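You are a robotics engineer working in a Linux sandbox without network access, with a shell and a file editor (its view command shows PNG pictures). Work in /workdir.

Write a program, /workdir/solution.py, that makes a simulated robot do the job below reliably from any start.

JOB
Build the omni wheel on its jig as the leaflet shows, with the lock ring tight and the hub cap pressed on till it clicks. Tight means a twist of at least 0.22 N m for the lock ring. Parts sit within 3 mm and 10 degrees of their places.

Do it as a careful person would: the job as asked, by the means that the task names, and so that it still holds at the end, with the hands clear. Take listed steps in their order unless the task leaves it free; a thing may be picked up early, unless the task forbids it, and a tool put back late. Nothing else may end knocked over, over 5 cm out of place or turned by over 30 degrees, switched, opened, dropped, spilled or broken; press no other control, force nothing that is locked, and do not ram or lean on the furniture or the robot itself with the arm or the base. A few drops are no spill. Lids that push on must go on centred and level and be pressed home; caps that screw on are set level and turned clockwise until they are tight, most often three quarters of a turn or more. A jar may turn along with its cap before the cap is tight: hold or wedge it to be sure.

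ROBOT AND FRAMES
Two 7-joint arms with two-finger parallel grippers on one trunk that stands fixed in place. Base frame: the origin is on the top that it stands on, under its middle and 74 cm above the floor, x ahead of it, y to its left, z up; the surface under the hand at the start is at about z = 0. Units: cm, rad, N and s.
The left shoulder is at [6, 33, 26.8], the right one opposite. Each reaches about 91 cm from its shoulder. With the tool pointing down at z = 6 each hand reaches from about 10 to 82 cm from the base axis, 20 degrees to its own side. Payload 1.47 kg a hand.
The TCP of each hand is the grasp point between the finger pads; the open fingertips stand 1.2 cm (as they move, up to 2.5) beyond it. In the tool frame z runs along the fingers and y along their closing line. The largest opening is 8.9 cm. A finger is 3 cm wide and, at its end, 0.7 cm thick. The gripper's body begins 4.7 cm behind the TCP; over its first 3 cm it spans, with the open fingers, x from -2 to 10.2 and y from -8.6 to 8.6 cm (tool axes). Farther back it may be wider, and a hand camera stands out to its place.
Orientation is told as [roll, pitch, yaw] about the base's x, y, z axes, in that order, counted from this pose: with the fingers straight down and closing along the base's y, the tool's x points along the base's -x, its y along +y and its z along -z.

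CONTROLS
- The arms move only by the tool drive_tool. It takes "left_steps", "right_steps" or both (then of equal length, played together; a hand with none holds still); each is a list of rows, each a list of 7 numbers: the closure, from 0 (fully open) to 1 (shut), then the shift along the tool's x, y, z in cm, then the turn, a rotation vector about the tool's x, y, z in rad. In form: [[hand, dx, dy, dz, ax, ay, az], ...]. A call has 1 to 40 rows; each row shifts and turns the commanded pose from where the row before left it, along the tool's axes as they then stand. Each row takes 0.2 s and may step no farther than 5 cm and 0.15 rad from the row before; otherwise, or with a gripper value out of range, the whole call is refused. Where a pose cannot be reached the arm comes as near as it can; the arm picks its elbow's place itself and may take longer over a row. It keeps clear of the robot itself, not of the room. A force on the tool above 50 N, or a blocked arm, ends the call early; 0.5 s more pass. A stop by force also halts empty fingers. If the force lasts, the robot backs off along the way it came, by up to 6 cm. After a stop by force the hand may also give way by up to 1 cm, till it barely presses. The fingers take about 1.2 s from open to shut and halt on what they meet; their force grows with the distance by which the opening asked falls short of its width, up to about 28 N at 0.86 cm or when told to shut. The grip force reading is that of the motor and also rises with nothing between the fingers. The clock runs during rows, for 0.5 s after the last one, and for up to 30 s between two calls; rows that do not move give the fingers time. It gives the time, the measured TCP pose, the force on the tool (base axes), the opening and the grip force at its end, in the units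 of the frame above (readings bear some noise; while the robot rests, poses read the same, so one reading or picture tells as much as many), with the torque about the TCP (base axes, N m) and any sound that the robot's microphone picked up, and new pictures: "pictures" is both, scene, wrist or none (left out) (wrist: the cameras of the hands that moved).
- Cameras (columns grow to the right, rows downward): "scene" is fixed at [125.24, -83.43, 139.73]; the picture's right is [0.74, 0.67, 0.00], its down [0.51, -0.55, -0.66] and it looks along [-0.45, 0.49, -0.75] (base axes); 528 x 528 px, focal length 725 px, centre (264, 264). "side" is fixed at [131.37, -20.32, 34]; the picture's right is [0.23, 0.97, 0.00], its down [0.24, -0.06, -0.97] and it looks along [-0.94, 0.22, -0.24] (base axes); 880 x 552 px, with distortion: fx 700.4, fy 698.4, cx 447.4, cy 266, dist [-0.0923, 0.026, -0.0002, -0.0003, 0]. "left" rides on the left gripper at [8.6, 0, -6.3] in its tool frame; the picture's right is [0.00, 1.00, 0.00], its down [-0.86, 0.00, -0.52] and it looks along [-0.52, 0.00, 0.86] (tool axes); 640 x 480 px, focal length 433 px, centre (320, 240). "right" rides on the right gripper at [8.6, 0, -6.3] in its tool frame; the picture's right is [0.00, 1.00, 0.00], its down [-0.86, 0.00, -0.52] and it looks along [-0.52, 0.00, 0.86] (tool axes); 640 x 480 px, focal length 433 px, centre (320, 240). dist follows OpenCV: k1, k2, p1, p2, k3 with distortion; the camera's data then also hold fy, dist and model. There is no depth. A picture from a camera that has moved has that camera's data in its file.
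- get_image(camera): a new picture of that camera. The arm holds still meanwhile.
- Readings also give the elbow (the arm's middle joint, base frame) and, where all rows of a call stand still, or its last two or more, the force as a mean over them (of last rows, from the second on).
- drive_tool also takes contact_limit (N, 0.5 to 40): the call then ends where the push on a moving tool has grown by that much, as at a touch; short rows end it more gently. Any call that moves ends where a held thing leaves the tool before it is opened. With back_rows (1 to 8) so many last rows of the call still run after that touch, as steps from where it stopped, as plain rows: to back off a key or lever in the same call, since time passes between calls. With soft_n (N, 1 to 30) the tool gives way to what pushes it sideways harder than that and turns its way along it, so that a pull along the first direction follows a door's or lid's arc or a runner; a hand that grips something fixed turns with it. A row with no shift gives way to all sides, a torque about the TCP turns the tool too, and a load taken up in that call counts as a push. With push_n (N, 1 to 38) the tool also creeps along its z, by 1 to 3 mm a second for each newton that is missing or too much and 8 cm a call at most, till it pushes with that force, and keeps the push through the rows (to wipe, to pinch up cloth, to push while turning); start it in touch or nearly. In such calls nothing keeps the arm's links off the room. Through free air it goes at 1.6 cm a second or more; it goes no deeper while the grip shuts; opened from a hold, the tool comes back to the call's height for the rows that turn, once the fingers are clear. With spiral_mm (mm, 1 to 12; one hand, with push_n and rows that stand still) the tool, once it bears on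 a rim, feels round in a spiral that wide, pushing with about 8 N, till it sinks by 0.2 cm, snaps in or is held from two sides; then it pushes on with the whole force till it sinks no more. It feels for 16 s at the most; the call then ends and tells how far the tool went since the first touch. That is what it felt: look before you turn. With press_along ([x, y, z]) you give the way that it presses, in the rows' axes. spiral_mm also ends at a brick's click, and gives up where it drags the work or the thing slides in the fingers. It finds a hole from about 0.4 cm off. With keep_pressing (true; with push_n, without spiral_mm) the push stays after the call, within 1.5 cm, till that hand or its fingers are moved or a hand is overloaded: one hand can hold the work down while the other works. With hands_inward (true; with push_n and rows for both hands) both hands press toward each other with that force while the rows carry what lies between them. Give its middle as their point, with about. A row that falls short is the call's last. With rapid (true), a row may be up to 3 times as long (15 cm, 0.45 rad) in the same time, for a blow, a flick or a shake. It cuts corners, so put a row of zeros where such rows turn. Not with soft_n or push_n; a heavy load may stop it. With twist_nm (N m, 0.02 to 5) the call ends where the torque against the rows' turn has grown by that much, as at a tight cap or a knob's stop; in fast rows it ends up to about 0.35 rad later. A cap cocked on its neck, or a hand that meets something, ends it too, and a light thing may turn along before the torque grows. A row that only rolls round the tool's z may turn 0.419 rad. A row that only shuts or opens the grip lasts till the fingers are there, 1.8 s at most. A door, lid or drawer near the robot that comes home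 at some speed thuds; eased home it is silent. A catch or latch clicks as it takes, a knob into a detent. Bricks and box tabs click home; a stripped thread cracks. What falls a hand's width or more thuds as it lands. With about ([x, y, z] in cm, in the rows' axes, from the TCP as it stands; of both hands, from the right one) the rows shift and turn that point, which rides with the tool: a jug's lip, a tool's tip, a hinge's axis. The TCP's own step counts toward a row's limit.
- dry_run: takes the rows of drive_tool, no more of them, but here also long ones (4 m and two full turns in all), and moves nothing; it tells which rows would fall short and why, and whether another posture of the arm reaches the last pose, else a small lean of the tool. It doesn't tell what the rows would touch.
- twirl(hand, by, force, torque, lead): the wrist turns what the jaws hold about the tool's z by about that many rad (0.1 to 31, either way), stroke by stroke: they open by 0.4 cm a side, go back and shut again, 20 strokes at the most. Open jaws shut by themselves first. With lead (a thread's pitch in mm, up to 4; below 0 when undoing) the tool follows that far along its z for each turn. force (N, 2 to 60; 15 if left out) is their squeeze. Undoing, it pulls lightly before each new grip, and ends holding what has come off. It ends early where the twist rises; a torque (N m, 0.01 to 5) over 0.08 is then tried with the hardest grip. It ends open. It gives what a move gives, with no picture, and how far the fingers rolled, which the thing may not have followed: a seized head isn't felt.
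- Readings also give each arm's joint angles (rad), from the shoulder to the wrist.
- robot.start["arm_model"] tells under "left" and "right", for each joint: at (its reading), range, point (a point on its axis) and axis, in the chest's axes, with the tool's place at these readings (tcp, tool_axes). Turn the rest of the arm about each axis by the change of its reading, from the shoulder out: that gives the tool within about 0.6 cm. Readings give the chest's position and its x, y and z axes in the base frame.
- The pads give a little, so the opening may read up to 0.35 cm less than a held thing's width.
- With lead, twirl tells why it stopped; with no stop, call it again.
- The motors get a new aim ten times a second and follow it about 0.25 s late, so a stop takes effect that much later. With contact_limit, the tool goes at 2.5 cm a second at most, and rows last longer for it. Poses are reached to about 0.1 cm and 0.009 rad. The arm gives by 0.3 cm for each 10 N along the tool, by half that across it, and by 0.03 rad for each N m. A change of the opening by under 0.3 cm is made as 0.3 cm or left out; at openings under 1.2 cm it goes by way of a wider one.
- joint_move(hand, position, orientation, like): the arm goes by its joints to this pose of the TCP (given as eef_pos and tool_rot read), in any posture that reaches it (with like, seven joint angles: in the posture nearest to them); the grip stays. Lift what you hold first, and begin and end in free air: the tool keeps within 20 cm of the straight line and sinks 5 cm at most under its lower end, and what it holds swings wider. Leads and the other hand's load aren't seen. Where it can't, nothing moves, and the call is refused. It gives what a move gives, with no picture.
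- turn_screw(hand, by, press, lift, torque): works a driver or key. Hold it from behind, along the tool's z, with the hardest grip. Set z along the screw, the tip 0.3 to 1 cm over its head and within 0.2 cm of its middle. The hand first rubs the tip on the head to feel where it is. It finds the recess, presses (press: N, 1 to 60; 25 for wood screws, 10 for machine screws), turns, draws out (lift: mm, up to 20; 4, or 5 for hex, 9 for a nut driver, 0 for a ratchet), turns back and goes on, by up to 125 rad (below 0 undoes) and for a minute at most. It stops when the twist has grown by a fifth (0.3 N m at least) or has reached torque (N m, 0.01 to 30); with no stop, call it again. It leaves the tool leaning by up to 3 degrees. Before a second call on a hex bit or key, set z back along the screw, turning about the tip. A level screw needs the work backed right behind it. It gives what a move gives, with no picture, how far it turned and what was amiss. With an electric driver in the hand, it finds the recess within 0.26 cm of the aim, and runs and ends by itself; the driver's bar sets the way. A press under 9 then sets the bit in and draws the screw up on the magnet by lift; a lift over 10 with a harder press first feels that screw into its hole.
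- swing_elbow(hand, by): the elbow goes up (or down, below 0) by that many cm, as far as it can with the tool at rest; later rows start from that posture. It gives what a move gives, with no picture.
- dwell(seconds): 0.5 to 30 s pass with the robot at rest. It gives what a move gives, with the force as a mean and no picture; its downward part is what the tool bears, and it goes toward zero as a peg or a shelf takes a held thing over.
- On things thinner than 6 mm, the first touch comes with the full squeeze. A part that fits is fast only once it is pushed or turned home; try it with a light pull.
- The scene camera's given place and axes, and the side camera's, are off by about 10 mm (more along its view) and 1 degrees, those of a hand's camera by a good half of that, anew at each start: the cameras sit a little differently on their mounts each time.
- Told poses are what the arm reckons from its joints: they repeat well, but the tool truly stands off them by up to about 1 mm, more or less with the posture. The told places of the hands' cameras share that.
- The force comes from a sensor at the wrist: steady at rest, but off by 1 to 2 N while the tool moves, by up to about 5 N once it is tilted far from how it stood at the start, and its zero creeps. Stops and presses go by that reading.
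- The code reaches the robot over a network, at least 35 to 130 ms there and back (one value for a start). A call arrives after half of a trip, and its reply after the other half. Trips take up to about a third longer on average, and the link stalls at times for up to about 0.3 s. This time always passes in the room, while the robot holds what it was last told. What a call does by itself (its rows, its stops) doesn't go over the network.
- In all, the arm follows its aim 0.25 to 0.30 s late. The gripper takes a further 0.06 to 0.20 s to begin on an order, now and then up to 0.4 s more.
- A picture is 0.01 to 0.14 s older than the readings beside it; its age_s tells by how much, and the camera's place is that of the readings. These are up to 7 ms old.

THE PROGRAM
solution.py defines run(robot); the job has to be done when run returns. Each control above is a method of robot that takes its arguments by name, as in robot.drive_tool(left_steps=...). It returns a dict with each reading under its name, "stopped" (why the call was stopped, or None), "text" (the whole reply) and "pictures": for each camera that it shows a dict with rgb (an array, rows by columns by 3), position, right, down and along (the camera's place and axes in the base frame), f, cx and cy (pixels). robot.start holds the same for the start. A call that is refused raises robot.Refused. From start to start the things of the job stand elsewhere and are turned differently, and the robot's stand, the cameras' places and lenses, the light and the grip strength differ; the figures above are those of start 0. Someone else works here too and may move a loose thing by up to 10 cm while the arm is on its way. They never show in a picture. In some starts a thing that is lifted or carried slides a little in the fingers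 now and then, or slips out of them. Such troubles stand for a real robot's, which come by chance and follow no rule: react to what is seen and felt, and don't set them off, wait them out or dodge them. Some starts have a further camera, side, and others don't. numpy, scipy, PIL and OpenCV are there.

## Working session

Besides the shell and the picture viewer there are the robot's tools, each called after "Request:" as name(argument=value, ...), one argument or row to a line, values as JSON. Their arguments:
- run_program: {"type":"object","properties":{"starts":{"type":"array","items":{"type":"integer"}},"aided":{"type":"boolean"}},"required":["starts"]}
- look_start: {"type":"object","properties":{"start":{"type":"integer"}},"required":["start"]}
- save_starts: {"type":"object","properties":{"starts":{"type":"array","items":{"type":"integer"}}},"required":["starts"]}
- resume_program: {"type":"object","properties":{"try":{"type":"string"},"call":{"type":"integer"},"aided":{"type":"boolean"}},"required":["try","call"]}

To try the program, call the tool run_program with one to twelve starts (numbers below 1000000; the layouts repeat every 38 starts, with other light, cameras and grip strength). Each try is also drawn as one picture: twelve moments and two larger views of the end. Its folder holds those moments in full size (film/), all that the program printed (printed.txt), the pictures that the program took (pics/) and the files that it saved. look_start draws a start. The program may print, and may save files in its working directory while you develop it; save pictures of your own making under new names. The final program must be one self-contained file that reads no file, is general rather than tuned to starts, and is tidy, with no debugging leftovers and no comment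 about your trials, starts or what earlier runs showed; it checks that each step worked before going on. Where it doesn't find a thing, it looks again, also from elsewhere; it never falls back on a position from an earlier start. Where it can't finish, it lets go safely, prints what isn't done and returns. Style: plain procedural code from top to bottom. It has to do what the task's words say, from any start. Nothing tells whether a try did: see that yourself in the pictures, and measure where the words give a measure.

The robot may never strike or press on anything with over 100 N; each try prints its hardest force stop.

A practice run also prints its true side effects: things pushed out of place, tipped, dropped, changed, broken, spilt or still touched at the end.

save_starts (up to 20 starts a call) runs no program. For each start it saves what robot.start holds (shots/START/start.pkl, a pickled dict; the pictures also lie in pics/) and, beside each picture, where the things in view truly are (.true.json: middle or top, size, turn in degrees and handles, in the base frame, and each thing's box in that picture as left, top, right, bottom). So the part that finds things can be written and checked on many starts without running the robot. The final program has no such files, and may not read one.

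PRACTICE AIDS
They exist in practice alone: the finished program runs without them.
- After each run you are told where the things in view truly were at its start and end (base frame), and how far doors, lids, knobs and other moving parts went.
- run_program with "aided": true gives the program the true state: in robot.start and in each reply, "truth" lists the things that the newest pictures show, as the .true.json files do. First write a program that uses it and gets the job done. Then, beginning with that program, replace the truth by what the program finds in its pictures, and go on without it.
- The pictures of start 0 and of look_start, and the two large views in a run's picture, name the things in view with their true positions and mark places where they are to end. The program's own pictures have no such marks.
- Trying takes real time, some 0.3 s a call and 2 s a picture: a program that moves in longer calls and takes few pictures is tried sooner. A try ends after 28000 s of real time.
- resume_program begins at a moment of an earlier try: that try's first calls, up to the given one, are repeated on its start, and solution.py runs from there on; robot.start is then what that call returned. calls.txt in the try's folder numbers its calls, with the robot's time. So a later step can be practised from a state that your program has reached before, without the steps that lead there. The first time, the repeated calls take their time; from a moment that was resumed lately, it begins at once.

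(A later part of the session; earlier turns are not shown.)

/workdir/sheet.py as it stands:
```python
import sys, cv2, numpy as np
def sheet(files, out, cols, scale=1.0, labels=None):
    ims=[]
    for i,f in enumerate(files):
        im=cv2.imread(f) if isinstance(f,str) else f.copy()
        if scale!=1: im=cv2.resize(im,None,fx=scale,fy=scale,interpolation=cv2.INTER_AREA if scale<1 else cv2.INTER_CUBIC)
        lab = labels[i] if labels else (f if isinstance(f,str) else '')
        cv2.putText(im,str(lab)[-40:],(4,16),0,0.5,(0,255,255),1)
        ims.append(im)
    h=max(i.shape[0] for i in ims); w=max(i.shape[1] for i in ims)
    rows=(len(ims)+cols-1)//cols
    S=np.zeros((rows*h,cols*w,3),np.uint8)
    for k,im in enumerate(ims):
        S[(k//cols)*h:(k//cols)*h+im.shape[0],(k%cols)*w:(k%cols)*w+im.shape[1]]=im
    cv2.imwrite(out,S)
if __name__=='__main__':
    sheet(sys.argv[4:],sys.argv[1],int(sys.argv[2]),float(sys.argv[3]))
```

```bash
cd /workdir && cat src/f_find.py devrun.py dev.py ed.py
```

```text
# ---------------------------------------------------------------- finding things

SEEN = {kind: [] for kind in SHAPES}  # where things not yet built in were last seen: (score, pose); over 1 if from close by
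BUILT = {}  # name: (kind, pose) of the jig and of the parts on it
COMPASS = np.arange(12) * np.pi / 6


def pieces(kind, pose, swell=1.0):
    return [apply(pose, piece * swell) for piece in SHAPES[kind]]


def screens_for(kind):
    """What may be mistaken for a loose part of this kind."""
    alike = {"hub": ("jig",), "grooved plate": ("jig",), "roller": ("roller",)}.get(kind, ())
    return [NOW["leaflet"]] + [piece for other, pose in BUILT.values() if other in alike for piece in pieces(other, pose, 1.1)]


def hiding(name=None):
    """What may hide a part: the leaflet and the wheel, save for the part of this name."""
    return [NOW["leaflet"]] + [piece for other, part in BUILT.items() if other != name for piece in pieces(*part, 1.03)]


def note(shot):
    """Brings what is known of the loose things up to date with a picture."""
    close = shot["name"] in HANDS
    eye, clear = camera(shot), visible(shot, [NOW["leaflet"]])
    middle, reach = (shift(*(eye[:2, 3] + 20 * eye[:2, 2])), 20 + eye[2, 3]) if close else (shift(35, 0), 70)

    def in_view(pose):
        corners = apply(pose, oblong(2, 2, 0, 2))
        return apart(pose, middle) < reach - 3 and sample(clear, project(shot, corners[None])).min() > 0.5

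    for kind in SHAPES:
        if kind not in BUILT:
            level = shift(z=BOARD_TOP + ROLLER_R) if kind == "roller" else np.eye(4)
            new = [(score + close, pose) for score, pose in spot(shot, kind, level @ middle, reach, screens_for(kind)) if score > 0.45]
            if close:
                SEEN[kind] = new + [old for old in SEEN[kind] if not in_view(old[1]) and all(apart(old[1], p) > 3 for _, p in new)]
            else:
                SEEN[kind] += [one for one in new if all(apart(one[1], pose) > 4 for _, pose in SEEN[kind])]


def furnish(wanted=None, place=None):
    """Enters what stands on the table as obstacles, except for the wanted part at its place."""
    for name in [name for name in ROOM if name[0] in ("loose", "built")]:
        del ROOM[name]
    for kind, sightings in SEEN.items():
        for i, (score, pose) in enumerate(sightings):
            if score > 1.65 and not (kind == wanted and (kind != "roller" or apart(pose, place) < 2.2)):
                ROOM["loose", kind, i] = prism(pose, np.vstack(SHAPES[kind]), -0.5 if kind == "roller" else 0.0)
    for name, (kind, pose) in BUILT.items():
        for i, piece in enumerate(SHAPES[kind][-2:] if kind == "jig" else [np.vstack(SHAPES[kind])]):
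            ROOM["built", name, i] = prism(pose, piece, 0.2)


def obstacles(group):
    return [name for name in ROOM if name[0] == group]


def fence(leaflet, doubt):
    """Enters the leaflet and the wall behind it as obstacles."""
    NOW["leaflet"] = apply(leaflet, LEAFLET * (1.02 + 0.02 * doubt))
    face = leaflet @ LEAFLET_FACE
    ROOM["leaflet"] = np.vstack([prism(leaflet, LEAFLET), np.r_[face[:3, 2], face[:3, 2] @ face[:3, 3]]]) + [0, 0, 0, doubt]
    back, arms = leaflet[:3, 1], NOW["arms at start"]
    ROOM["wall"] = -np.array([np.r_[back, max(back @ leaflet[:3, 3] + 13.5 - doubt, (arms[:, :3] @ back + arms[:, 3]).max() + 0.5)]])


def fixed_views():
    return [look(name) for name in NOW["robot"].start["pictures"] if name not in HANDS]


def turning_views():
    """Pictures all round from both hands, each raised and turned on the spot."""
    for hand in HANDS:
        with contextlib.suppress(Trouble):
            rise(hand, max(1.0, 36 - tool(hand)[2, 3]))
            for angle in np.sign(joints(hand)[6]) * np.array([2.5, 1.5, 0.5, -0.5, -1.5, -2.5]):
                glide(hand, tool(hand) @ shift(yaw=angle - joints(hand)[6]))
                yield look(hand)
    yield from fixed_views()


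def find_leaflet(shots):
    """Fences the leaflet off if one of these pictures shows it; a picture from a hand counts for more."""
    found = [(shot["name"] in HANDS, score, pose) for shot in shots for score, pose in [spot_leaflet(shot)] if score > 0.42]
    if found:
        close, _, pose = max(found, key=lambda item: 0.2 * item[0] + item[1])
        fence(pose, 1.5 if close else 4.0)
        return close, pose


def wider_views(middle):
    """Further and further looks for something that was not found: from the fixed cameras, then from all over the table."""
    yield
    for shot in fixed_views():
        note(shot)
    yield
    spots = [shift(x, y) for x in (8, 30, 52, 76) for y in (-66, -44, -22, 0, 22, 44, 66)]
    for place in [middle] + sorted(spots, key=lambda place: apart(place, middle)):
        if min(gap_to(ROOM[name], place[None, :3, 3], 0) for name in ("wall", "leaflet")) > 0:
            hand = "left" if place[1, 3] > 0 else "right"
            furnish()
            outward = np.arctan2(place[1, 3] + 33 * SIDE[hand], place[0, 3] - 6)
            shot = view(hand, place[:3, 3] * [1, 1, 0], 38, outward + np.array([0.7, -0.7, 1.4, -1.4, 2.2, -2.2, 3.1]))
            for shot in [shot] + fixed_views()[:1] if shot else []:
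                note(shot)
            yield


def places(kind):
    """Places where a thing may be, the likeliest first, each at most three times."""
    tried = []
    middle = next((pose for _, pose in SEEN[kind]), BUILT["jig"][1] if BUILT else shift(35, 0))
    for _ in wider_views(middle):
        for _ in range(12):
            merit = [score - 0.5 * sum(apart(pose, old) < 3 for old in tried) for score, pose in SEEN[kind]]
            if max(merit, default=0) < 0.45:
                break
            tried.append(SEEN[kind].pop(int(np.argmax(merit)))[1])
            yield tried[-1]


def freedom(kind, shift_by=0.0, lift_by=0.0, tilt_by=0.0, turn_by=0.0):
    """Slack for a fit, without the turns that the part's shape doesn't show."""
    return [shift_by, shift_by, lift_by, tilt_by * (kind != "roller"), tilt_by, turn_by * (PERIOD[kind] > 0)]


def locate(shot, kind, guess):
    """The exact pose of a loose part near the guess, or None."""
    found = [(score - 0.02 * apart(pose, guess), pose) for score, pose in spot(shot, kind, guess, 13, screens_for(kind)) if score > 0.35]
    screens = hiding()
    for _, pose in sorted(found, key=lambda item: -item[0])[:2]:
        pose = snap(shot, kind, pose, 1.0, 0.08 if "plate" in kind else PERIOD[kind] / 2, screens)
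        pose, share = fit([shot], kind, pose, freedom(kind, 1.0, 1.0 * (kind == "roller"), 0.0, 0.2), screens)
        if share > SURE[kind]:
            return pose


def calibrate(hand, jig):
    """Measures the jig from four sides, and with it how the hand's camera sits on its mount."""
    outward = np.arctan2(jig[1, 3] + 33 * SIDE[hand], jig[0, 3] - 6)
    shots = []
    for turn, ahead, aside, distance in ((0.8, 3, 5, 21), (2.3, -2, -5, 25), (-2.3, 3, -5, 20), (-0.8, -2, 5, 23)):
        yaw = outward + turn * -np.sign(joints(hand)[6] if not shots else shots[0]["roll"])
        shot = view(hand, apply(shift(*jig[:2, 3], 0, yaw), (ahead, aside, 0)), distance, yaw + np.array([0, 0.3, -0.3, 0.6, -0.6]))
        if shot:
            shot["roll"] = shots[0]["roll"] if shots else joints(hand)[6]
            shots.append(shot)
    if len(shots) >= 3:
        pose, share = fit(shots, "jig", jig, [1, 1, 0.02, 0.004, 0.004, 0.1], spans=(24, 18, 12, 8, 5, 3, 2.5), mount=True)
        if share > SURE["jig"]:
            for shot in shots:
                note(shot)
            NOW["ready"].append(hand)
            return shift(*pose[:3, 3], heading(pose))
    MOUNT[hand] = np.zeros(6)


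def survey(robot):
    """Finds the leaflet and the jig, and makes the hands' cameras exact."""
    NOW.update(robot=robot, reading=robot.start, heard="", busy=None, ready=[], tight=False)
    for hand in HANDS:
        NOW[hand] = {"closure": 0.0, "load": None, "aim": tool(hand), "setbacks": 0}
        ROOM[hand] = prism(shift(6, -33 * SIDE[hand]), turned([(6.6, 1.3)]))
    NOW["arms at start"] = np.vstack([standing(hand) for hand in HANDS])
    shots = [shot_of(robot.start, name) for name in robot.start["pictures"]]
    leaflet = find_leaflet(shots) or next(filter(None, (find_leaflet([shot]) for shot in turning_views())), None)
    if not leaflet:
        raise Trouble("the leaflet is nowhere to be seen")
    for shot in sorted(shots, key=lambda shot: shot["name"] != "scene"):
        note(shot)
    for guess in places("jig"):
        hands = sorted(HANDS, key=lambda hand: abs(apart(guess, shift(6, -33 * SIDE[hand])) - 45))
        shot = view(hands[0], guess[:3, 3], 32, sorted(COMPASS, key=lambda yaw: abs(wrap(yaw - heading(tool(hands[0]) @ DOWN)))))
        found = spot(shot, "jig", guess, 12, [NOW["leaflet"]]) if shot else []
        jig = calibrate(hands[0], found[0][1]) if found and found[0][0] > 0.6 else None
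        if jig is not None:
            break
    else:
        raise Trouble("the jig is nowhere to be seen")
    BUILT["jig"], SEEN["jig"] = ("jig", jig), []
    furnish()
    face = leaflet[1] @ LEAFLET_FACE
    shot = view(hands[0], apply(face, (0, 3, 12)), 28, heading(face) + np.pi / 2 + np.array([0, 0.3, -0.3, 0.6, -0.6]))
    find_leaflet([shot] if shot else [])
    calibrate(hands[1], jig)
import glob,pickle,json,sys,traceback,time as _time
for _f in sorted(glob.glob(globals().get('SRC','/workdir/src')+'/*.py')): exec(compile(open(_f).read(),_f,'exec'))
np.set_printoptions(precision=2,suppress=True,linewidth=170)
_N=[0,0]; _T0=_time.time()
def V(p): return between(np.eye(4),p)
def P4(p): return '(%.2f %.2f %.2f y%.1f t%.1f)'%(*p[:3,3],np.degrees(heading(p)),np.degrees(np.arccos(np.clip(abs(p[2,2]),0,1))))
_LOG=open('log.txt','w')
def log(*a): _print(f'[{_N[1]} t={NOW["reading"]["clock"]:.0f} r={_time.time()-_T0:.0f}]',*a,flush=True,file=_LOG)
_print=print
def print(*a,**k): _print(f'[{_N[1]}]',*a,**k); log('!!',*a)
_look=look; _order=order; _fit=fit
def look(name):
    s=_look(name); _N[0]+=1; s['n']=_N[0]
    d={k:v for k,v in s.items() if k not in('rgb','hidden')}
    d['rgb']=cv2.imencode('.png',s['rgb'])[1]; d['hid']=cv2.imencode('.png',s['hidden'])[1]
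    d['reading']={k:v for k,v in NOW['reading'].items() if k!='pictures'}; d['mount']=MOUNT[s['name']].copy(); d['call']=_N[1]
    d['state']=dict(SEEN=SEEN,BUILT=BUILT,ROOM=ROOM,MOUNT=MOUNT,NOW={k:v for k,v in NOW.items() if k not in('robot','reading')})
    pickle.dump(d,open(f's{_N[0]:03d}.pkl','wb')); return s
def order(control,**a):
    _N[1]+=1
    try: return _order(control,**a)
    except Trouble as e:
        if 'refused' in str(e): _N[1]-=1
        raise
    finally:
        r=NOW['reading']
        if control!='get_image':
            t=[l for l in r['text'].split('chest axes')[-1].split('\n')[1:]+r['text'].split('right_elbow')[-1].split('chest position')[0].split('\n')[1:] if l and 'joints allow' not in l and 'stops so far' not in l]
            h=a.get('hand') or ('left' if 'left_steps' in a else 'right')
            if t or 'push_n' in a: log('   ',control,{k:v for k,v in a.items() if k in('push_n','twist_nm','spiral_mm','contact_limit')},P4(tool(h)),'F',r[h+'_wrist_force'],'T',r[h+'_ft_torque'],' | '.join(t).replace('the force on the tool changed by as much as was asked','touch').split('; the commanded')[0][:200])
def truth(name): return [t for t in NOW['reading'].get('truth',[]) if t['name']=={'hub':'wheel hub'}.get(name,name)]
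def fit(shots,kind,pose,slack,*a,**k):
    p,sh=_fit(shots,kind,pose,slack,*a,**k); T=truth(kind); o=''
    if T:
        t=min(T,key=lambda t:np.hypot(t['centre'][0]-p[0,3],t['centre'][1]-p[1,3])); z=t['centre'][2] if kind=='roller' else t['foot_top_z'][0]
        o='  err %.2f %.2f %.2f'%(p[0,3]-t['centre'][0],p[1,3]-t['centre'][1],p[2,3]-z)+(' yaw %.0f'%np.degrees(wrap(heading(p)-np.radians(t['yaw']),PERIOD[kind]/(1+(kind=='roller')))) if PERIOD[kind] else '')+(' tilt %s'%t['tilt'] if t['tilt'] not in(0,90) else '')
    log('  fit',sys._getframe(1).f_code.co_name,kind,[s.get('n') for s in shots],P4(p),'%.2f'%sh,o,MOUNT[shots[0]['name']]*[1,1,1,57,57,57] if k.get('mount') else ''); return p,sh
def _wrap(name,show):
    f=globals()[name]
    def g(*a,**k):
        r=f(*a,**k); log(name,show(r,*a)); return r
    globals()[name]=g
_wrap('plan_grip',lambda r,kind,pose,*a:f'{kind} {P4(pose)} {r[0]} tilt {r[2]} direct {r[4]} q {r[3][-1]}')
_wrap('fence',lambda r,p,d:f'{P4(p)} {d}')
_wrap('check_load',lambda r,h,s:f'{between(NOW[h]["gripped"][0],NOW[h]["load"][1])} w {opening(h)}')
_wrap('bring',lambda r,h:f'{P4(r)} part {P4(tool(h)@NOW[h]["load"][1])} q {joints(h)}')
_wrap('mount',lambda r,k:f'=========== {k} done')
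_wrap('judge',lambda r,s,n,k,seat:f'{n} {r[1]} {None if r[0] is None else between(seat,r[0])}')
_run=run
def run(robot):
    try: _run(robot)
    except Exception: traceback.print_exc(file=sys.stdout)
    log('end')
import glob,pickle,json
for _f in sorted(glob.glob('/workdir/src/*.py')): exec(compile(open(_f).read(),_f,'exec'))
from sheet import sheet
np.set_printoptions(precision=3,suppress=True,linewidth=170)
def old_shot(pic,hand,width=8.88):
    cam=frame(pic['position'],Rotation.from_matrix(np.c_[pic['right'],pic['down'],pic['along']]).as_matrix())
    s=dict(rgb=pic['rgb'],camera=cam,hand=hand,focal=np.array([pic['f'],pic.get('fy',pic['f'])]),centre=np.array([pic['cx'],pic['cy']])-.5,dist=pic.get('dist',[0,0]))
    s['hidden']=np.zeros(pic['rgb'].shape[:2],np.uint8)
    if hand: s['hidden'][320:,:175]=1; s['hidden'][320:,480:]=1
    return s
def overlay(shot,items,sc=2,half=None,screens=(),gam=.7):
    im=cv2.resize(((shot['rgb'][:,:,::-1]/255.)**gam*280).clip(0,255).astype(np.uint8),None,fx=sc,fy=sc,interpolation=cv2.INTER_CUBIC)
    for kind,pose in items:
        p,n,t,f=edges(shot,kind,pose,2.5,screens)
        if len(p)==0: continue
        uv=project(shot,apply(pose,p))
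        for a,b,ok in zip(uv,t,f):
            cv2.circle(im,tuple((((a+.5)*sc-.5)*16).astype(int)),14,(0,255,255) if ok and np.linalg.norm(a-b)<1.2 else (255,0,255),-1,cv2.LINE_AA,4)
    if half:
        u,v=(project(shot,apply(items[0][1],[[0,0,1.]]))[0]*sc); im=cv2.getRectSubPix(im,(int(2*half*sc),)*2,(float(u),float(v)))
    return im
def load(run,n):
    d=pickle.load(open(glob.glob(f'/workdir/runs/{run}*/s{n:03d}.pkl')[0],'rb'))
    d.setdefault('name',d.get('hand') or 'side'); d['hand']=d['name']; d['rgb']=cv2.imdecode(d['rgb'],1); d['hidden']=cv2.imdecode(d['hid'],0); return d
def tool_of(d,h=None):
    h=h or d['hand']; r=d['reading']
    return frame(r[h+'_eef_pos'],Rotation.from_euler('xyz',r[h+'_tool_rot']).as_matrix())@DOWN
def start(n):
    st=pickle.load(open(f'/workdir/shots/{n}/start.pkl','rb')); NOW['reading']=st
    for h in HANDS: NOW[h]={'closure':0,'load':None}
    for h in MOUNT: MOUNT[h]=np.zeros(6)
    return st
def things(n):
    T={}
    for f in glob.glob(f'/workdir/shots/{n}/pics/*.true.json'):
        for t in json.load(open(f))['things']: T[(t['name'],tuple(t['centre']))]=t
    return list(T.values())
def restore(d):
    st=d['state']
    for k in('SEEN','BUILT','ROOM','MOUNT'): globals()[k].clear(); globals()[k].update(st[k])
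    NOW.update(st['NOW']); NOW['reading']=d['reading']
V=lambda p:between(np.eye(4),p)
def P4(p): return '(%.2f %.2f %.2f y%.1f t%.1f)'%(*p[:3,3],np.degrees(heading(p)),np.degrees(np.arccos(np.clip(abs(p[2,2]),0,1))))
def tp(d,kind,near=None):
    T=[t for t in d['reading'].get('truth',[]) if t['name']=={'hub':'wheel hub'}.get(kind,kind)]
    if not T: return None
    t=min(T,key=lambda t:np.hypot(t['centre'][0]-near[0],t['centre'][1]-near[1])) if near is not None else T[0]
    return shift(*t['centre'][:2],t['centre'][2] if kind=='roller' else t['foot_top_z'][0],np.radians(t['yaw']+90*(kind=='roller')))
def sub(f,a,b):
    f=f if '/' in f or f.endswith('.py') else [x for x in __import__('glob').glob('/workdir/src/*.py') if x.split('/')[-1][0]==f][0]
    s=open(f).read(); assert s.count(a)==1,(f,s.count(a),a); open(f,'w').write(s.replace(a,b))
def swap(f,name,new):
    """replace a top-level function"""
    import re
    f=[x for x in __import__('glob').glob('/workdir/src/*.py') if x.split('/')[-1][0]==f][0]
    s=open(f).read(); m=re.search(r'^def '+name+r'\(.*?(?=^\S|\Z)',s[:],re.S|re.M)
    i=s.index('def '+name+'(') if s.startswith('def '+name+'(') else s.index('\ndef '+name+'(')+1
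    m=re.compile(r'\n\n\n(?=\S)|\Z').search(s,i)
    t=s[m.start():]
    open(f,'w').write(s[:i]+new.strip('\n')+(t if t else '\n') if new.strip() else s[:i].rstrip('\n')+(t if t else '\n'))
```

```bash
cd /workdir && cat src/c_vision.py
```

```text
# ---------------------------------------------------------------- pictures

MOUNT = {name: np.zeros(6) for name in ("scene", "side", *HANDS)}  # how each camera sits off its told place
EDGE = {"red": 0.04, "green": 0.04, "blue": 0.04, "yellow": 0.04, "black": 0.04, "metal": 0.02}  # faintest edge that counts


def camera(shot):
    return shot["camera"] @ nudge(MOUNT[shot["name"]])


def project(shot, points, pose=None):
    """Pixels of points given in the base frame; what is out of the lens's reach lands far outside the picture."""
    pose = camera(shot) if pose is None else pose
    local = (points - pose[:3, 3]) @ pose[:3, :3]
    xy = local[..., :2] / np.maximum(local[..., 2:], 0.5)
    r2 = np.minimum((xy ** 2).sum(-1, keepdims=True), 1.5)
    return xy * (1 + shot["dist"][0] * r2 + shot["dist"][1] * r2 ** 2) * shot["focal"] + shot["centre"]


def sample(image, uv, outside=0.0):
    uv = np.clip(uv, -999, 9999).astype(np.float32)
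    return cv2.remap(image, uv[..., 0], uv[..., 1], cv2.INTER_LINEAR, borderValue=outside)


def paint(mask, uv, value=1.0):
    corners = np.round(np.clip(uv, -4000, 4000) * 8).astype(np.int32)
    cv2.fillConvexPoly(mask, cv2.convexHull(corners), value, shift=3)


def tint(shot, colour):
    """How much each pixel looks like this colour, judged against the light grey table."""
    if colour not in shot:
        rgb = shot["rgb"].astype(np.float32)
        some = rgb[::4, ::4].reshape(-1, 3) + 1
        pale = some[some.min(1) / some.max(1) >= np.percentile(some.min(1) / some.max(1), 40)]
        pale = pale[pale.sum(1) >= 0.6 * np.percentile(pale.sum(1), 90)]
        shot["smooth"] = cv2.GaussianBlur(rgb, (0, 0), 0.7) / np.median(pale, 0)
        r, g, b = np.moveaxis(shot["smooth"], 2, 0)
        grey = 0.3 * r + 0.5 * g + 0.2 * b
        shot["red"] = (r - np.maximum(g, b)) / (r + 0.15)
        shot["green"] = (g - np.maximum(r, b)) / (g + 0.15)
        shot["blue"] = (b - np.maximum(r, 0.8 * g)) / (b + 0.15)
        shot["yellow"] = (np.minimum(r, 1.2 * g) - b) / (np.minimum(r, 1.2 * g) + 0.15)
        shot["black"] = -np.log(grey + 0.25)
        shot["metal"] = grey
    return shot[colour]


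def outline(shot, kind, pose, screens=()):
    """Points on the part's visible edges (in its own frame) and the outward normals there (in the picture).

    Screens are convex things that hide what lies lower than their top.
    """
    eye = camera(shot)
    layered = kind in ("jig", "hub")
    tops, body = np.full(shot["hidden"].shape, -9, np.float32), np.zeros_like(shot["hidden"])
    for screen in sorted(screens, key=lambda screen: screen[:, 2].max()):
        paint(tops, project(shot, screen, eye), float(screen[:, 2].max()))
    tops[shot["hidden"] > 0] = 999
    flat = [project(shot, apply(pose, piece), eye) for piece in SHAPES[kind]]
    if not layered:
        for uv in flat:
            paint(body, uv)
    points, normals = [], []
    for piece, uv in zip(SHAPES[kind], flat):
        a = cv2.convexHull(uv.astype(np.float32), returnPoints=False).ravel()
        b = np.roll(a, -1)
        length = np.linalg.norm(uv[b] - uv[a], axis=1) + 1e-9
        ends = np.cumsum(length)
        at = np.arange(1.0, ends[-1], max(3.0, ends[-1] / 200))
        i = np.searchsorted(ends, at)
        t = 1 - ((ends[i] - at) / length[i])[:, None]
        here = uv[a[i]] + t * (uv[b[i]] - uv[a[i]])
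        out = ((uv[b] - uv[a]) / length[:, None])[i] @ [[0, -1], [1, 0]]
        out *= np.sign(((here - uv[a].mean(0)) * out).sum(1))[:, None]
        if len(at):
            near = here[:, None] + out[:, None] * np.array([-3, 0, 2, 3.5])[:, None]
            spots = piece[a[i]] + t * (piece[b[i]] - piece[a[i]])
            seen = sample(tops, near, 999).max(1) < apply(pose, spots)[:, 2] + 0.1
            seen &= sample(body, near)[:, 0 if layered else 2:].max(1) == 0
            points.append(spots[seen])
            normals.append(out[seen])
        if layered:
            paint(body, uv)
    return np.vstack(points + [np.zeros((0, 3))]), np.vstack(normals + [np.zeros((0, 2))])


def edges(shot, kind, pose, span, screens=()):
    """For each outline point: where the picture's edge lies within span pixels of it, and whether there is one."""
    points, normals = outline(shot, kind, pose, screens)
    if len(points) == 0:
        return points, normals, np.zeros((0, 2)), np.zeros(0, bool)
    here = project(shot, apply(pose, points))
    steps = np.arange(-span - 1, span + 1.1, 0.5)
    line = here[:, None] + normals[:, None] * steps[:, None]
    along = (normals @ [[0, 1], [-1, 0]])[:, None]
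    image = tint(shot, COLOUR[kind])
    profile = sum(sample(image, line + k * along) for k in (-1, 0, 1)) / 3
    slope = profile[:, :-2] - profile[:, 2:]
    if kind in ("jig", "hub"):
        slope = np.abs(slope)
    slope[sample(shot["hidden"], line[:, 1:-1], 1) > 0] = 0
    peak = (slope[:, 1:-1] >= slope[:, :-2]) & (slope[:, 1:-1] >= slope[:, 2:])
    k = np.argmax(peak * slope[:, 1:-1] * np.exp(-(steps[2:-2] / span) ** 2), 1) + 1
    found = peak.any(1) & (slope[np.arange(len(k)), k] > EDGE[COLOUR[kind]])
    if COLOUR[kind] not in ("black", "metal"):
        profile = sum(sample(shot["smooth"], line + k * along) for k in (-1, 0, 1))
        slope = np.linalg.norm(profile[:, :-2] - profile[:, 2:], axis=2)
        k = np.argmax(slope[:, 1:-1] * np.exp(-((np.arange(1, slope.shape[1] - 1) - k[:, None]) / 5) ** 2), 1) + 1
    low, top, high = (slope[np.arange(len(k)), k + d] for d in (-1, 0, 1))
    fine = np.clip((high - low) / np.maximum(2 * (2 * top - low - high), 1e-6), -0.5, 0.5)
    return points, normals, here + normals * (steps[k + 1] + 0.5 * fine)[:, None], found


def fit(shots, kind, pose, slack, screens=(), spans=(8, 5, 3, 2.5), mount=False, about=None):
    """Lays the part's outline on the pictures' edges. Gives the pose and the share of the outline that agrees.

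    slack is how far the pose may be off in each of six freedoms, told in its own frame or in the frame about.
    With mount, the camera's seat is fitted too.
    """
    name = shots[0]["name"]
    about = pose if about is None else about
    within = np.linalg.inv(about) @ pose
    scale = np.r_[slack, np.array([0.6, 0.6, 0.6, 0.02, 0.02, 0.02]) * mount]
    free = np.flatnonzero(scale)
    value, seat = np.zeros(12), MOUNT[name].copy()
    for span in spans:
        seen = [edges(shot, kind, about @ nudge(value) @ within, span, screens) for shot in shots]
        found = np.concatenate([s[3] for s in seen])
        if found.sum() < 12:
            return pose, 0.0

        def misses(v):
            at, off = about @ nudge(v) @ within, nudge(seat + v[6:])
            return np.concatenate([((project(shot, apply(at, p), shot["camera"] @ off) - target) * n).sum(1)
                                   for shot, (p, n, target, _) in zip(shots, seen)])

        miss = misses(value)
        jacobian = np.stack([(misses(value + 1e-4 * np.eye(12)[i]) - miss) / 1e-4 for i in free], 1) * scale[free]
        step = np.zeros(len(free))
        for _ in range(6):
            weight = found / (1 + ((miss + jacobian @ step) / (0.25 * span)) ** 2)
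            step = -np.linalg.solve(jacobian.T * weight @ jacobian + np.eye(len(free)),
                                    jacobian.T * weight @ miss + value[free] / scale[free])
        value[free] += step * scale[free]
        MOUNT[name] = seat + value[6:]
    return about @ nudge(value) @ within, float(np.mean(found & (np.abs(misses(value)) < 1.2)))


def snap(shot, kind, pose, reach, turn, screens=()):
    """The pose within this reach and turn at which the part's outline covers the most edges."""
    image = cv2.GaussianBlur(tint(shot, COLOUR[kind]), (0, 0), 1.2)
    slopes = [cv2.Sobel(image, cv2.CV_32F, *d, scale=1 / 8) for d in ((1, 0), (0, 1))]
    steps = np.arange(-reach, reach + 1e-6, 0.1)
    moves = np.stack(np.meshgrid(steps, steps, [0.0]), -1).reshape(-1, 3)
    best = (-1.0, pose)
    for angle in np.arange(-turn, turn + 1e-6, 0.04):
        at = pose @ shift(yaw=angle)
        points, normals = (x[::2] for x in outline(shot, kind, at, screens))
        if len(points) < 10:
            continue
        uv = project(shot, apply(at, points) + moves[:, None])
        slope = -(sample(slopes[0], uv) * normals[:, 0] + sample(slopes[1], uv) * normals[:, 1])
        slope = np.abs(slope) if kind in ("jig", "hub") else slope
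        score = np.clip(slope / EDGE[COLOUR[kind]], 0, 1.5).mean(1)
        if score.max() > best[0]:
            best = (score.max(), shift(*moves[score.argmax()]) @ at)
    return best[1]


def stain(shot, colour):
    """Which pixels are of this colour, from 0 to 1; "ink" is any colour or black."""
    key, hues = colour + " stain", ("red", "green", "blue", "yellow")
    if key not in shot:
        if colour == "ink":
            value = np.max([stain(shot, c) for c in (*hues, "black")], 0)
        elif colour == "black":
            value = np.minimum((0.5 - tint(shot, "metal")) / 0.12, (0.3 - np.max([tint(shot, c) for c in hues], 0)) / 0.1)
        elif colour == "wood":
            value = np.maximum(tint(shot, "yellow"), tint(shot, "green")) / 0.1 - 2
        else:
            value = (tint(shot, colour) - (0.45 if colour == "yellow" else 0.15)) / 0.1
        shot[key] = np.clip(value, 0, 1).astype(np.float32)
    return shot[key]


def visible(shot, screens=()):
    hidden = shot["hidden"].copy()
    eye = camera(shot)
    for screen in screens:
        if ((screen - eye[:3, 3]) @ eye[:3, 2]).max() > 1:
            paint(hidden, project(shot, screen, eye))
    return (hidden == 0).astype(np.float32)


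def spot(shot, kind, middle, reach, screens=()):
    """Where on the table within reach of the middle the picture shows the part, as a list of (score, pose)."""
    corners = np.vstack(SHAPES[kind])
    radius = np.linalg.norm(corners[:, :2], axis=1).max()
    cell = 0.2 + 0.03 * radius
    steps = np.arange(-reach - 12, reach + 12, cell)
    level = middle[2, 3] + {"jig": 0.8, "hub": 1.8, "roller": 0.0}.get(kind, 0.7 * corners[:, 2].max())
    ground = np.stack(np.meshgrid(steps + middle[0, 3], steps + middle[1, 3], [level]), -1)[:, :, 0]
    uv = project(shot, ground)
    seen = sample(visible(shot, screens), uv) * (camera(shot)[2, 3] > 0.3 * np.linalg.norm(ground - camera(shot)[:3, 3], axis=2))
    if kind == "hub":
        grey = cv2.GaussianBlur(sample(tint(shot, "metal"), uv), (0, 0), 0.7)
        busy = np.clip(cv2.morphologyEx(grey, cv2.MORPH_GRADIENT, np.ones((5, 5))) / (grey + 0.3) / 0.12 - 0.7, 0, 1)
        other = np.max([sample(stain(shot, c), uv) for c in ("red", "green", "blue", "yellow")] + [grey < 0.3], 0)
        marks = busy * (1 - cv2.dilate(cv2.erode(other, np.ones((3, 3))), np.ones((9, 9)))) * seen
        clutter = np.maximum(busy * seen, 0.3 * (1 - seen))
    else:
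        marks = clutter = sample(stain(shot, COLOUR[kind]), uv) * seen
    half = int((max(radius, corners[:, 2].max()) + 3) / cell)
    slant = camera(shot)[:2, 2] / max(-camera(shot)[2, 2], 0.6)
    gap = 0.5 + 0.15 * np.ptp(corners[:, 2])
    best, turns = np.zeros(seen.shape), np.zeros(seen.shape)
    for yaw in np.arange(0, PERIOD[kind], 0.1) if radius > 5 else [0.0]:
        inside = np.zeros((2 * half + 1,) * 2, np.uint8)
        for piece in SHAPES[kind]:
            points = apply(shift(z=middle[2, 3] - level, yaw=yaw), piece)
            paint(inside, (points[:, :2] + points[:, 2:] * slant) / cell + half)
        far = cv2.distanceTransform(1 - inside, cv2.DIST_L2, 5) * cell
        outside = (far > gap) & (far < gap + 1.2)
        part, part_seen, rim, rim_seen = [cv2.filter2D(image, -1, (area / area.sum()).astype(np.float32)) for image, area in
                                          ((marks, inside), (seen, inside), (clutter, outside), (seen, outside))]
        score = (part / np.maximum(part_seen, 0.6) - rim / np.maximum(rim_seen, 0.3)) * np.minimum(1, 2 * rim_seen)
        turns[score > best] = yaw
        best = np.maximum(best, score)
    best[np.hypot(*np.meshgrid(steps, steps)) > reach] = 0
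    peaks = (best == cv2.dilate(best, np.ones((15, 15)))) & (best > 0.2)
    found = [(best[j, i], shift(*ground[j, i, :2], middle[2, 3], turns[j, i])) for j, i in np.argwhere(peaks)]
    return sorted(found, key=lambda item: -item[0])[:12]


def spot_leaflet(shot):
    """Where the picture shows the leaflet's print best, as (score, pose)."""
    eye, seen = camera(shot), visible(shot)

    def grid(*axes):
        return np.stack(np.meshgrid(*axes), -1).reshape(-1, 3)

    def best_of(places, blur, count):
        turn, foot = spin(2, places[:, 2]), places * [1, 1, 0]
        middle = foot + turn @ apply(LEAFLET_FACE, (0, 15, 0))
        sight = eye[:3, 3] - middle
        facing = (sight * (turn @ LEAFLET_FACE[:3, 2])).sum(1) > 0.15 * np.linalg.norm(sight, axis=1)
        ahead = -sight @ eye[:3, 2] > 0.5 * np.linalg.norm(sight, axis=1)
        some = np.flatnonzero(facing & ahead)
        sums = np.zeros((2, 2, len(places)))
        for colour, marks in LEAFLET_PRINT.items():
            image = cv2.GaussianBlur(stain(shot, "ink" if colour == "blank" else colour), (0, 0), blur)
            marks = apply(LEAFLET_FACE, np.c_[marks, np.zeros(len(marks))])
            for first in range(0, len(some), 20000):
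                i = some[first:first + 20000]
                uv = project(shot, marks @ np.swapaxes(turn[i], 1, 2) + foot[i, None], eye)
                clear = sample(seen, uv)
                sums[int(colour == "blank")][:, i] += [(sample(image, uv) * clear).sum(1), clear.sum(1)]
        score = sums[0, 0] / (sums[0, 1] + 4) - (sums[1, 0] + 0.3) / (sums[1, 1] + 2)
        return score.max(), places[np.argsort(-score)[:count]]

    blur = 4.0 if shot["name"] in HANDS else 2.0
    _, rough = best_of(grid(np.arange(-20, 105, 1.5), np.arange(-90, 90, 1.5), np.arange(0, 2 * np.pi, 0.1)), 1.6 * blur, 20)
    near = grid(np.arange(-1.2, 1.3, 0.3), np.arange(-1.2, 1.3, 0.3), np.arange(-0.08, 0.09, 0.02))
    score, [(x, y, yaw)] = best_of((rough[:, None] + near).reshape(-1, 3), blur, 1)
    return score, shift(x, y, 0, yaw)
```

```bash
cd /workdir; for s in 12 13 17; do echo ==== $s; grep -n "hub cap" runs/019_start$s/log.txt | grep -v "fit \(locate\|take\|seen\)" | cut -c1-220 | head -14; grep -n "snap\|heard" runs/019_start$s/log.txt | cut -c1-200| tail -3; done
```

```text
==== 12
345:[507 t=904 r=1110] plan_grip hub cap (46.13 -29.86 0.00 y0.0 t0.0) left tilt -0.2 direct True q [ 1.04  1.12 -0.02  0.92 -0.1   0.92 -2.58]
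347:[511 t=910 r=1115] plan_grip hub cap (46.13 -29.45 0.00 y0.0 t0.0) left tilt -0.2 direct True q [ 1.04  1.1  -0.02  0.96 -0.1   0.91 -2.58]
363:[544 t=956 r=1145]   fit judge hub cap [102, 103, 104] (31.53 -19.96 7.53 y89.7 t12.3) 0.52   err 0.03 0.04 0.13 
364:[544 t=956 r=1145] judge hub cap False [ 0.03 -0.13  0.13 -0.21  0.02  0.  ]
365:[544 t=956 r=1145] !! hub cap: it isn't home
366:[544 t=956 r=1147] plan_grip hub cap (31.53 -19.96 7.53 y89.7 t12.3) left tilt 0.0 direct False q [ 1.23  0.46 -0.05  1.83 -0.24  0.77 -0.22]
368:[548 t=962 r=1151] !! hub cap: it is not where it seemed to be
369:[548 t=962 r=1166] !! hub cap: no hand reaches it
370:[550 t=962 r=1177] plan_grip hub cap (34.18 -11.18 0.00 y0.0 t0.0) left tilt 0.2 direct True q [ 0.87  0.44  0.09  2.1   0.29  0.53 -1.39]
372:[554 t=983 r=1181] !! hub cap: it is not where it seemed to be
373:[554 t=983 r=1201] !! hub cap: no hand reaches it
374:[561 t=1005 r=1222] plan_grip hub cap (34.45 -12.18 0.00 y0.0 t0.0) right tilt 1.05 direct False q [ 1.25  0.91 -0.56  1.64  0.09  1.7   2.7 ]
376:[569 t=1025 r=1231] !! hub cap: it is not where it seemed to be
377:[569 t=1025 r=1244] !! hub cap: no hand reaches it
362:[532 t=935 r=1134]     drive_tool {'push_n': 10} (31.38 -19.91 10.56 y135.2 t11.6) F [-2.8, 6.7, 10.0] T [0.05, -0.03, 0.01] heard: snap
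==== 13
331:[471 t=876 r=1245] plan_grip hub cap (43.58 1.95 0.00 y0.0 t0.0) left tilt 0.0 direct True q [ 0.69  0.39  0.    2.18 -0.    0.58 -1.4 ]
333:[475 t=881 r=1250] plan_grip hub cap (43.83 1.93 0.00 y0.0 t0.0) left tilt 0.0 direct True q [ 0.69  0.39 -0.    2.17  0.    0.58 -1.41]
348:[507 t=920 r=1278]   fit judge hub cap [96, 97, 98] (32.83 -2.43 7.51 y135.0 t9.1) 0.51   err -0.07 0.07 0.11 
349:[507 t=920 r=1278] judge hub cap False [ 0.05  0.04  0.11  0.14 -0.07 -0.  ]
350:[507 t=920 r=1278] !! hub cap: it isn't home
351:[507 t=920 r=1281] plan_grip hub cap (32.83 -2.43 7.51 y135.0 t9.1) left tilt 0.1 direct False q [0.86 0.18 0.02 2.19 0.08 0.9  2.14]
354:[511 t=926 r=1284] !! hub cap: it is not where it seemed to be
355:[511 t=926 r=1302] !! hub cap: no hand reaches it
356:[513 t=926 r=1333] !! hub cap: no hand reaches it
357:[513 t=926 r=1334] plan_grip hub cap (28.64 14.60 0.00 y0.0 t0.0) left tilt 0.0 direct True q [ 0.68 -0.12 -0.    2.88 -0.    0.38 -0.89]
358:[517 t=964 r=1343] !! hub cap: it is not where it seemed to be
359:[522 t=967 r=1366] !! hub cap: no hand reaches it
360:[522 t=967 r=1382] !! hub cap: no hand reaches it
361:[533 t=1016 r=1447] !! hub cap: no hand reaches it
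347:[495 t=903 r=1268]     drive_tool {'push_n': 10} (32.90 -2.48 10.25 y-119.4 t0.1) F [-2.9, 2.4, 9.9] T [0.12, 0.09, -0.02] heard: snap
==== 17
389:[568 t=871 r=2568] plan_grip hub cap (55.25 -13.83 0.00 y0.0 t0.0) right tilt 0.0 direct True q [ 0.37  0.49 -0.    2.    0.    0.65 -1.72]
391:[572 t=875 r=2571] plan_grip hub cap (55.32 -13.58 0.00 y0.0 t0.0) right tilt 0.0 direct True q [ 0.38  0.49 -0.    2.    0.    0.65 -1.72]
406:[604 t=911 r=2600]   fit judge hub cap [120, 121, 122] (40.00 -9.59 7.46 y134.6 t9.4) 0.56   err 0.10 0.01 0.06 
407:[604 t=911 r=2600] judge hub cap False [-0.11 -0.05  0.06  0.02  0.16 -0.  ]
408:[604 t=911 r=2600] !! hub cap: it isn't home
409:[604 t=911 r=2601] plan_grip hub cap (40.00 -9.59 7.46 y134.6 t9.4) right tilt -0.1 direct False q [ 0.77 -0.03 -0.12  2.5  -0.19  0.6   2.64]
411:[608 t=916 r=2603] !! hub cap: it is not where it seemed to be
412:[608 t=916 r=2611] !! hub cap: no hand reaches it
413:[610 t=916 r=2616] plan_grip hub cap (35.14 10.50 0.00 y0.0 t0.0) right tilt 0.0 direct True q [ 0.98  0.48  0.    2.03 -0.    0.64  2.03]
414:[614 t=929 r=2620] !! hub cap: it is not where it seemed to be
415:[619 t=933 r=2631] !! hub cap: no hand reaches it
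416:[624 t=944 r=2646] !! hub cap: no hand reaches it
417:[629 t=955 r=2659] !! hub cap: no hand reaches it
418:[640 t=972 r=2672] plan_grip hub cap (44.78 -0.85 0.00 y0.0 t0.0) right tilt 0.0 direct True q [ 0.69  0.43 -0.    2.11  0.    0.61  2.79]
405:[592 t=897 r=2590]     drive_tool {'push_n': 10} (40.01 -9.64 10.26 y119.4 t4.6) F [-4.1, -1.2, 10.0] T [-0.15, 0.07, 0.0] heard: snap
```

```bash
cd /workdir && grep -h "judge " runs/019_*/log.txt | grep -v "fit judge" | grep -v None | awk '{$1="";$2="";$3=""; print}' | grep -v roller | sort | cut -c1-120; grep -h "fit judge" runs/019_*/log.txt | grep "hub cap" | cut -c1-160
```

```text
   judge cover plate True [ 0.01 0.01 -0.06 -0.01 -0.01 0. ]
   judge cover plate True [ 0.02 0.05 -0.06 -0. -0.01 -0. ]
   judge cover plate True [ 0.03 0.04 -0.06 -0. -0.01 0. ]
   judge cover plate True [ 0.05 0.01 -0.07 -0. -0. -0. ]
   judge cover plate True [-0.01 0. -0.06 -0. -0. 0. ]
   judge cover plate True [-0.04 0.14 -0.03 -0.01 -0.01 0. ]
   judge cover plate True [-0.08 0.02 -0.04 -0. -0.02 0. ]
   judge cover plate True [-0.08 0.07 -0.04 -0. -0.01 0.01]
   judge cover plate True [-0.11 0.1 -0.05 -0.01 -0.01 0. ]
   judge cover plate True [-0.15 0.06 -0.06 -0. -0. -0. ]
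   judge grooved plate True [ 0. -0.1 -0.07 0. 0. 0.02]
   judge grooved plate True [ 0.03 0.09 -0.09 0. -0. 0. ]
   judge grooved plate True [ 0.04 0.06 -0.09 0. 0. 0.01]
   judge grooved plate True [ 0.06 -0.09 -0.1 -0. 0. -0. ]
   judge grooved plate True [ 0.1 0. -0.07 -0. 0. -0.01]
   judge grooved plate True [-0.02 -0.04 -0.11 0. 0. 0.03]
   judge grooved plate True [-0.04 -0.04 -0.12 0. 0. 0.01]
   judge grooved plate True [-0.05 -0. -0.11 -0. 0. -0. ]
   judge grooved plate True [-0.06 -0.09 -0.09 0. -0. 0. ]
   judge grooved plate True [-0.06 0.1 -0.08 0. -0. -0. ]
   judge grooved plate True [-0.07 0.02 -0.1 0. -0. 0. ]
   judge hub True [ 0. -0.01 -0.04 0. -0. -0.03]
   judge hub True [ 0.02 -0.02 -0.05 -0. 0. -0.01]
   judge hub True [ 0.02 -0.03 -0.09 0. 0. 0. ]
   judge hub True [ 0.04 -0.02 -0.05 0. -0. -0.01]
   judge hub True [ 0.05 -0.01 -0.06 0. 0. 0. ]
   judge hub True [ 0.06 0.03 -0.08 0. 0. -0. ]
   judge hub True [ 0.08 0.01 -0.11 0. -0. 0.01]
   judge hub True [-0. 0.03 -0.06 0. 0. -0. ]
   judge hub True [-0.01 -0.02 -0.11 0. 0. 0. ]
   judge hub True [-0.01 -0.03 -0.03 -0. 0. 0.02]
   judge hub True [-0.06 -0.02 -0.11 0. 0.01 -0. ]
   judge hub True [-0.08 0.01 -0.07 -0. 0. 0.01]
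   judge hub cap False [ 0.03 -0.13 0.13 -0.21 0.02 0. ]
   judge hub cap False [ 0.05 0.04 0.11 0.14 -0.07 -0. ]
   judge hub cap False [-0.11 -0.05 0.06 0.02 0.16 -0. ]
   judge hub cap True [ 0. -0.06 0.02 -0.06 0. 0. ]
   judge hub cap True [ 0.03 0.09 0.03 0.12 -0.1 -0. ]
   judge hub cap True [ 0.14 -0.07 0.02 -0.07 -0.14 0. ]
   judge hub cap True [-0.01 0.03 0.02 0.02 0.1 -0. ]
   judge hub cap True [-0.02 -0.05 -0.03 -0. 0.03 0. ]
   judge hub cap True [-0.08 -0.02 0.01 0.03 0.07 -0. ]
   judge lock ring True [ 0. 0.04 -0.07 0.01 0. 0. ]
   judge lock ring True [ 0.02 0.11 -0.02 0.01 0.01 -0. ]
   judge lock ring True [ 0.04 -0.02 -0.06 0.01 -0. -0. ]
   judge lock ring True [ 0.08 0.02 0.02 0. -0. -0. ]
   judge lock ring True [ 0.1 -0.02 -0.06 -0. 0.02 0. ]
   judge lock ring True [ 0.18 -0.03 -0.06 0. 0.02 0. ]
   judge lock ring True [-0.01 -0.02 -0.01 0. 0.01 -0. ]
   judge lock ring True [-0.01 -0.02 -0.01 0.01 0. 0. ]
   judge lock ring True [-0.09 -0.04 -0.08 0. 0. -0. ]
[485 t=708 r=875]   fit judge hub cap [102, 103, 104] (36.46 -24.92 7.43 y92.0 t8.9) 0.59   err -0.04 0.08 0.03 
[544 t=956 r=1145]   fit judge hub cap [102, 103, 104] (31.53 -19.96 7.53 y89.7 t12.3) 0.52   err 0.03 0.04 0.13 
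[507 t=920 r=1278]   fit judge hub cap [96, 97, 98] (32.83 -2.43 7.51 y135.0 t9.1) 0.51   err -0.07 0.07 0.11 
[536 t=940 r=1071]   fit judge hub cap [104, 105, 106] (31.50 -25.05 7.42 y89.6 t5.7) 0.66   err 0.00 -0.05 0.02 
[546 t=798 r=948]   fit judge hub cap [106, 107, 108] (49.89 -6.56 7.41 y-0.6 t4.4) 0.80   err -0.11 -0.06 0.01 
[604 t=911 r=2600]   fit judge hub cap [120, 121, 122] (40.00 -9.59 7.46 y134.6 t9.4) 0.56   err 0.10 0.01 0.06 
[524 t=932 r=1093]   fit judge hub cap [98, 99, 100] (36.59 -14.91 7.37 y89.5 t1.5) 0.64   err 0.09 0.09 -0.03 
[491 t=758 r=861]   fit judge hub cap [100, 101, 102] (60.02 -6.64 7.42 y-0.6 t8.9) 0.60   err 0.02 -0.14 0.02 
[599 t=1127 r=1276]   fit judge hub cap [112, 113, 114] (26.54 -14.92 7.42 y89.2 t3.2) 0.78   err 0.04 0.08 0.02 
```

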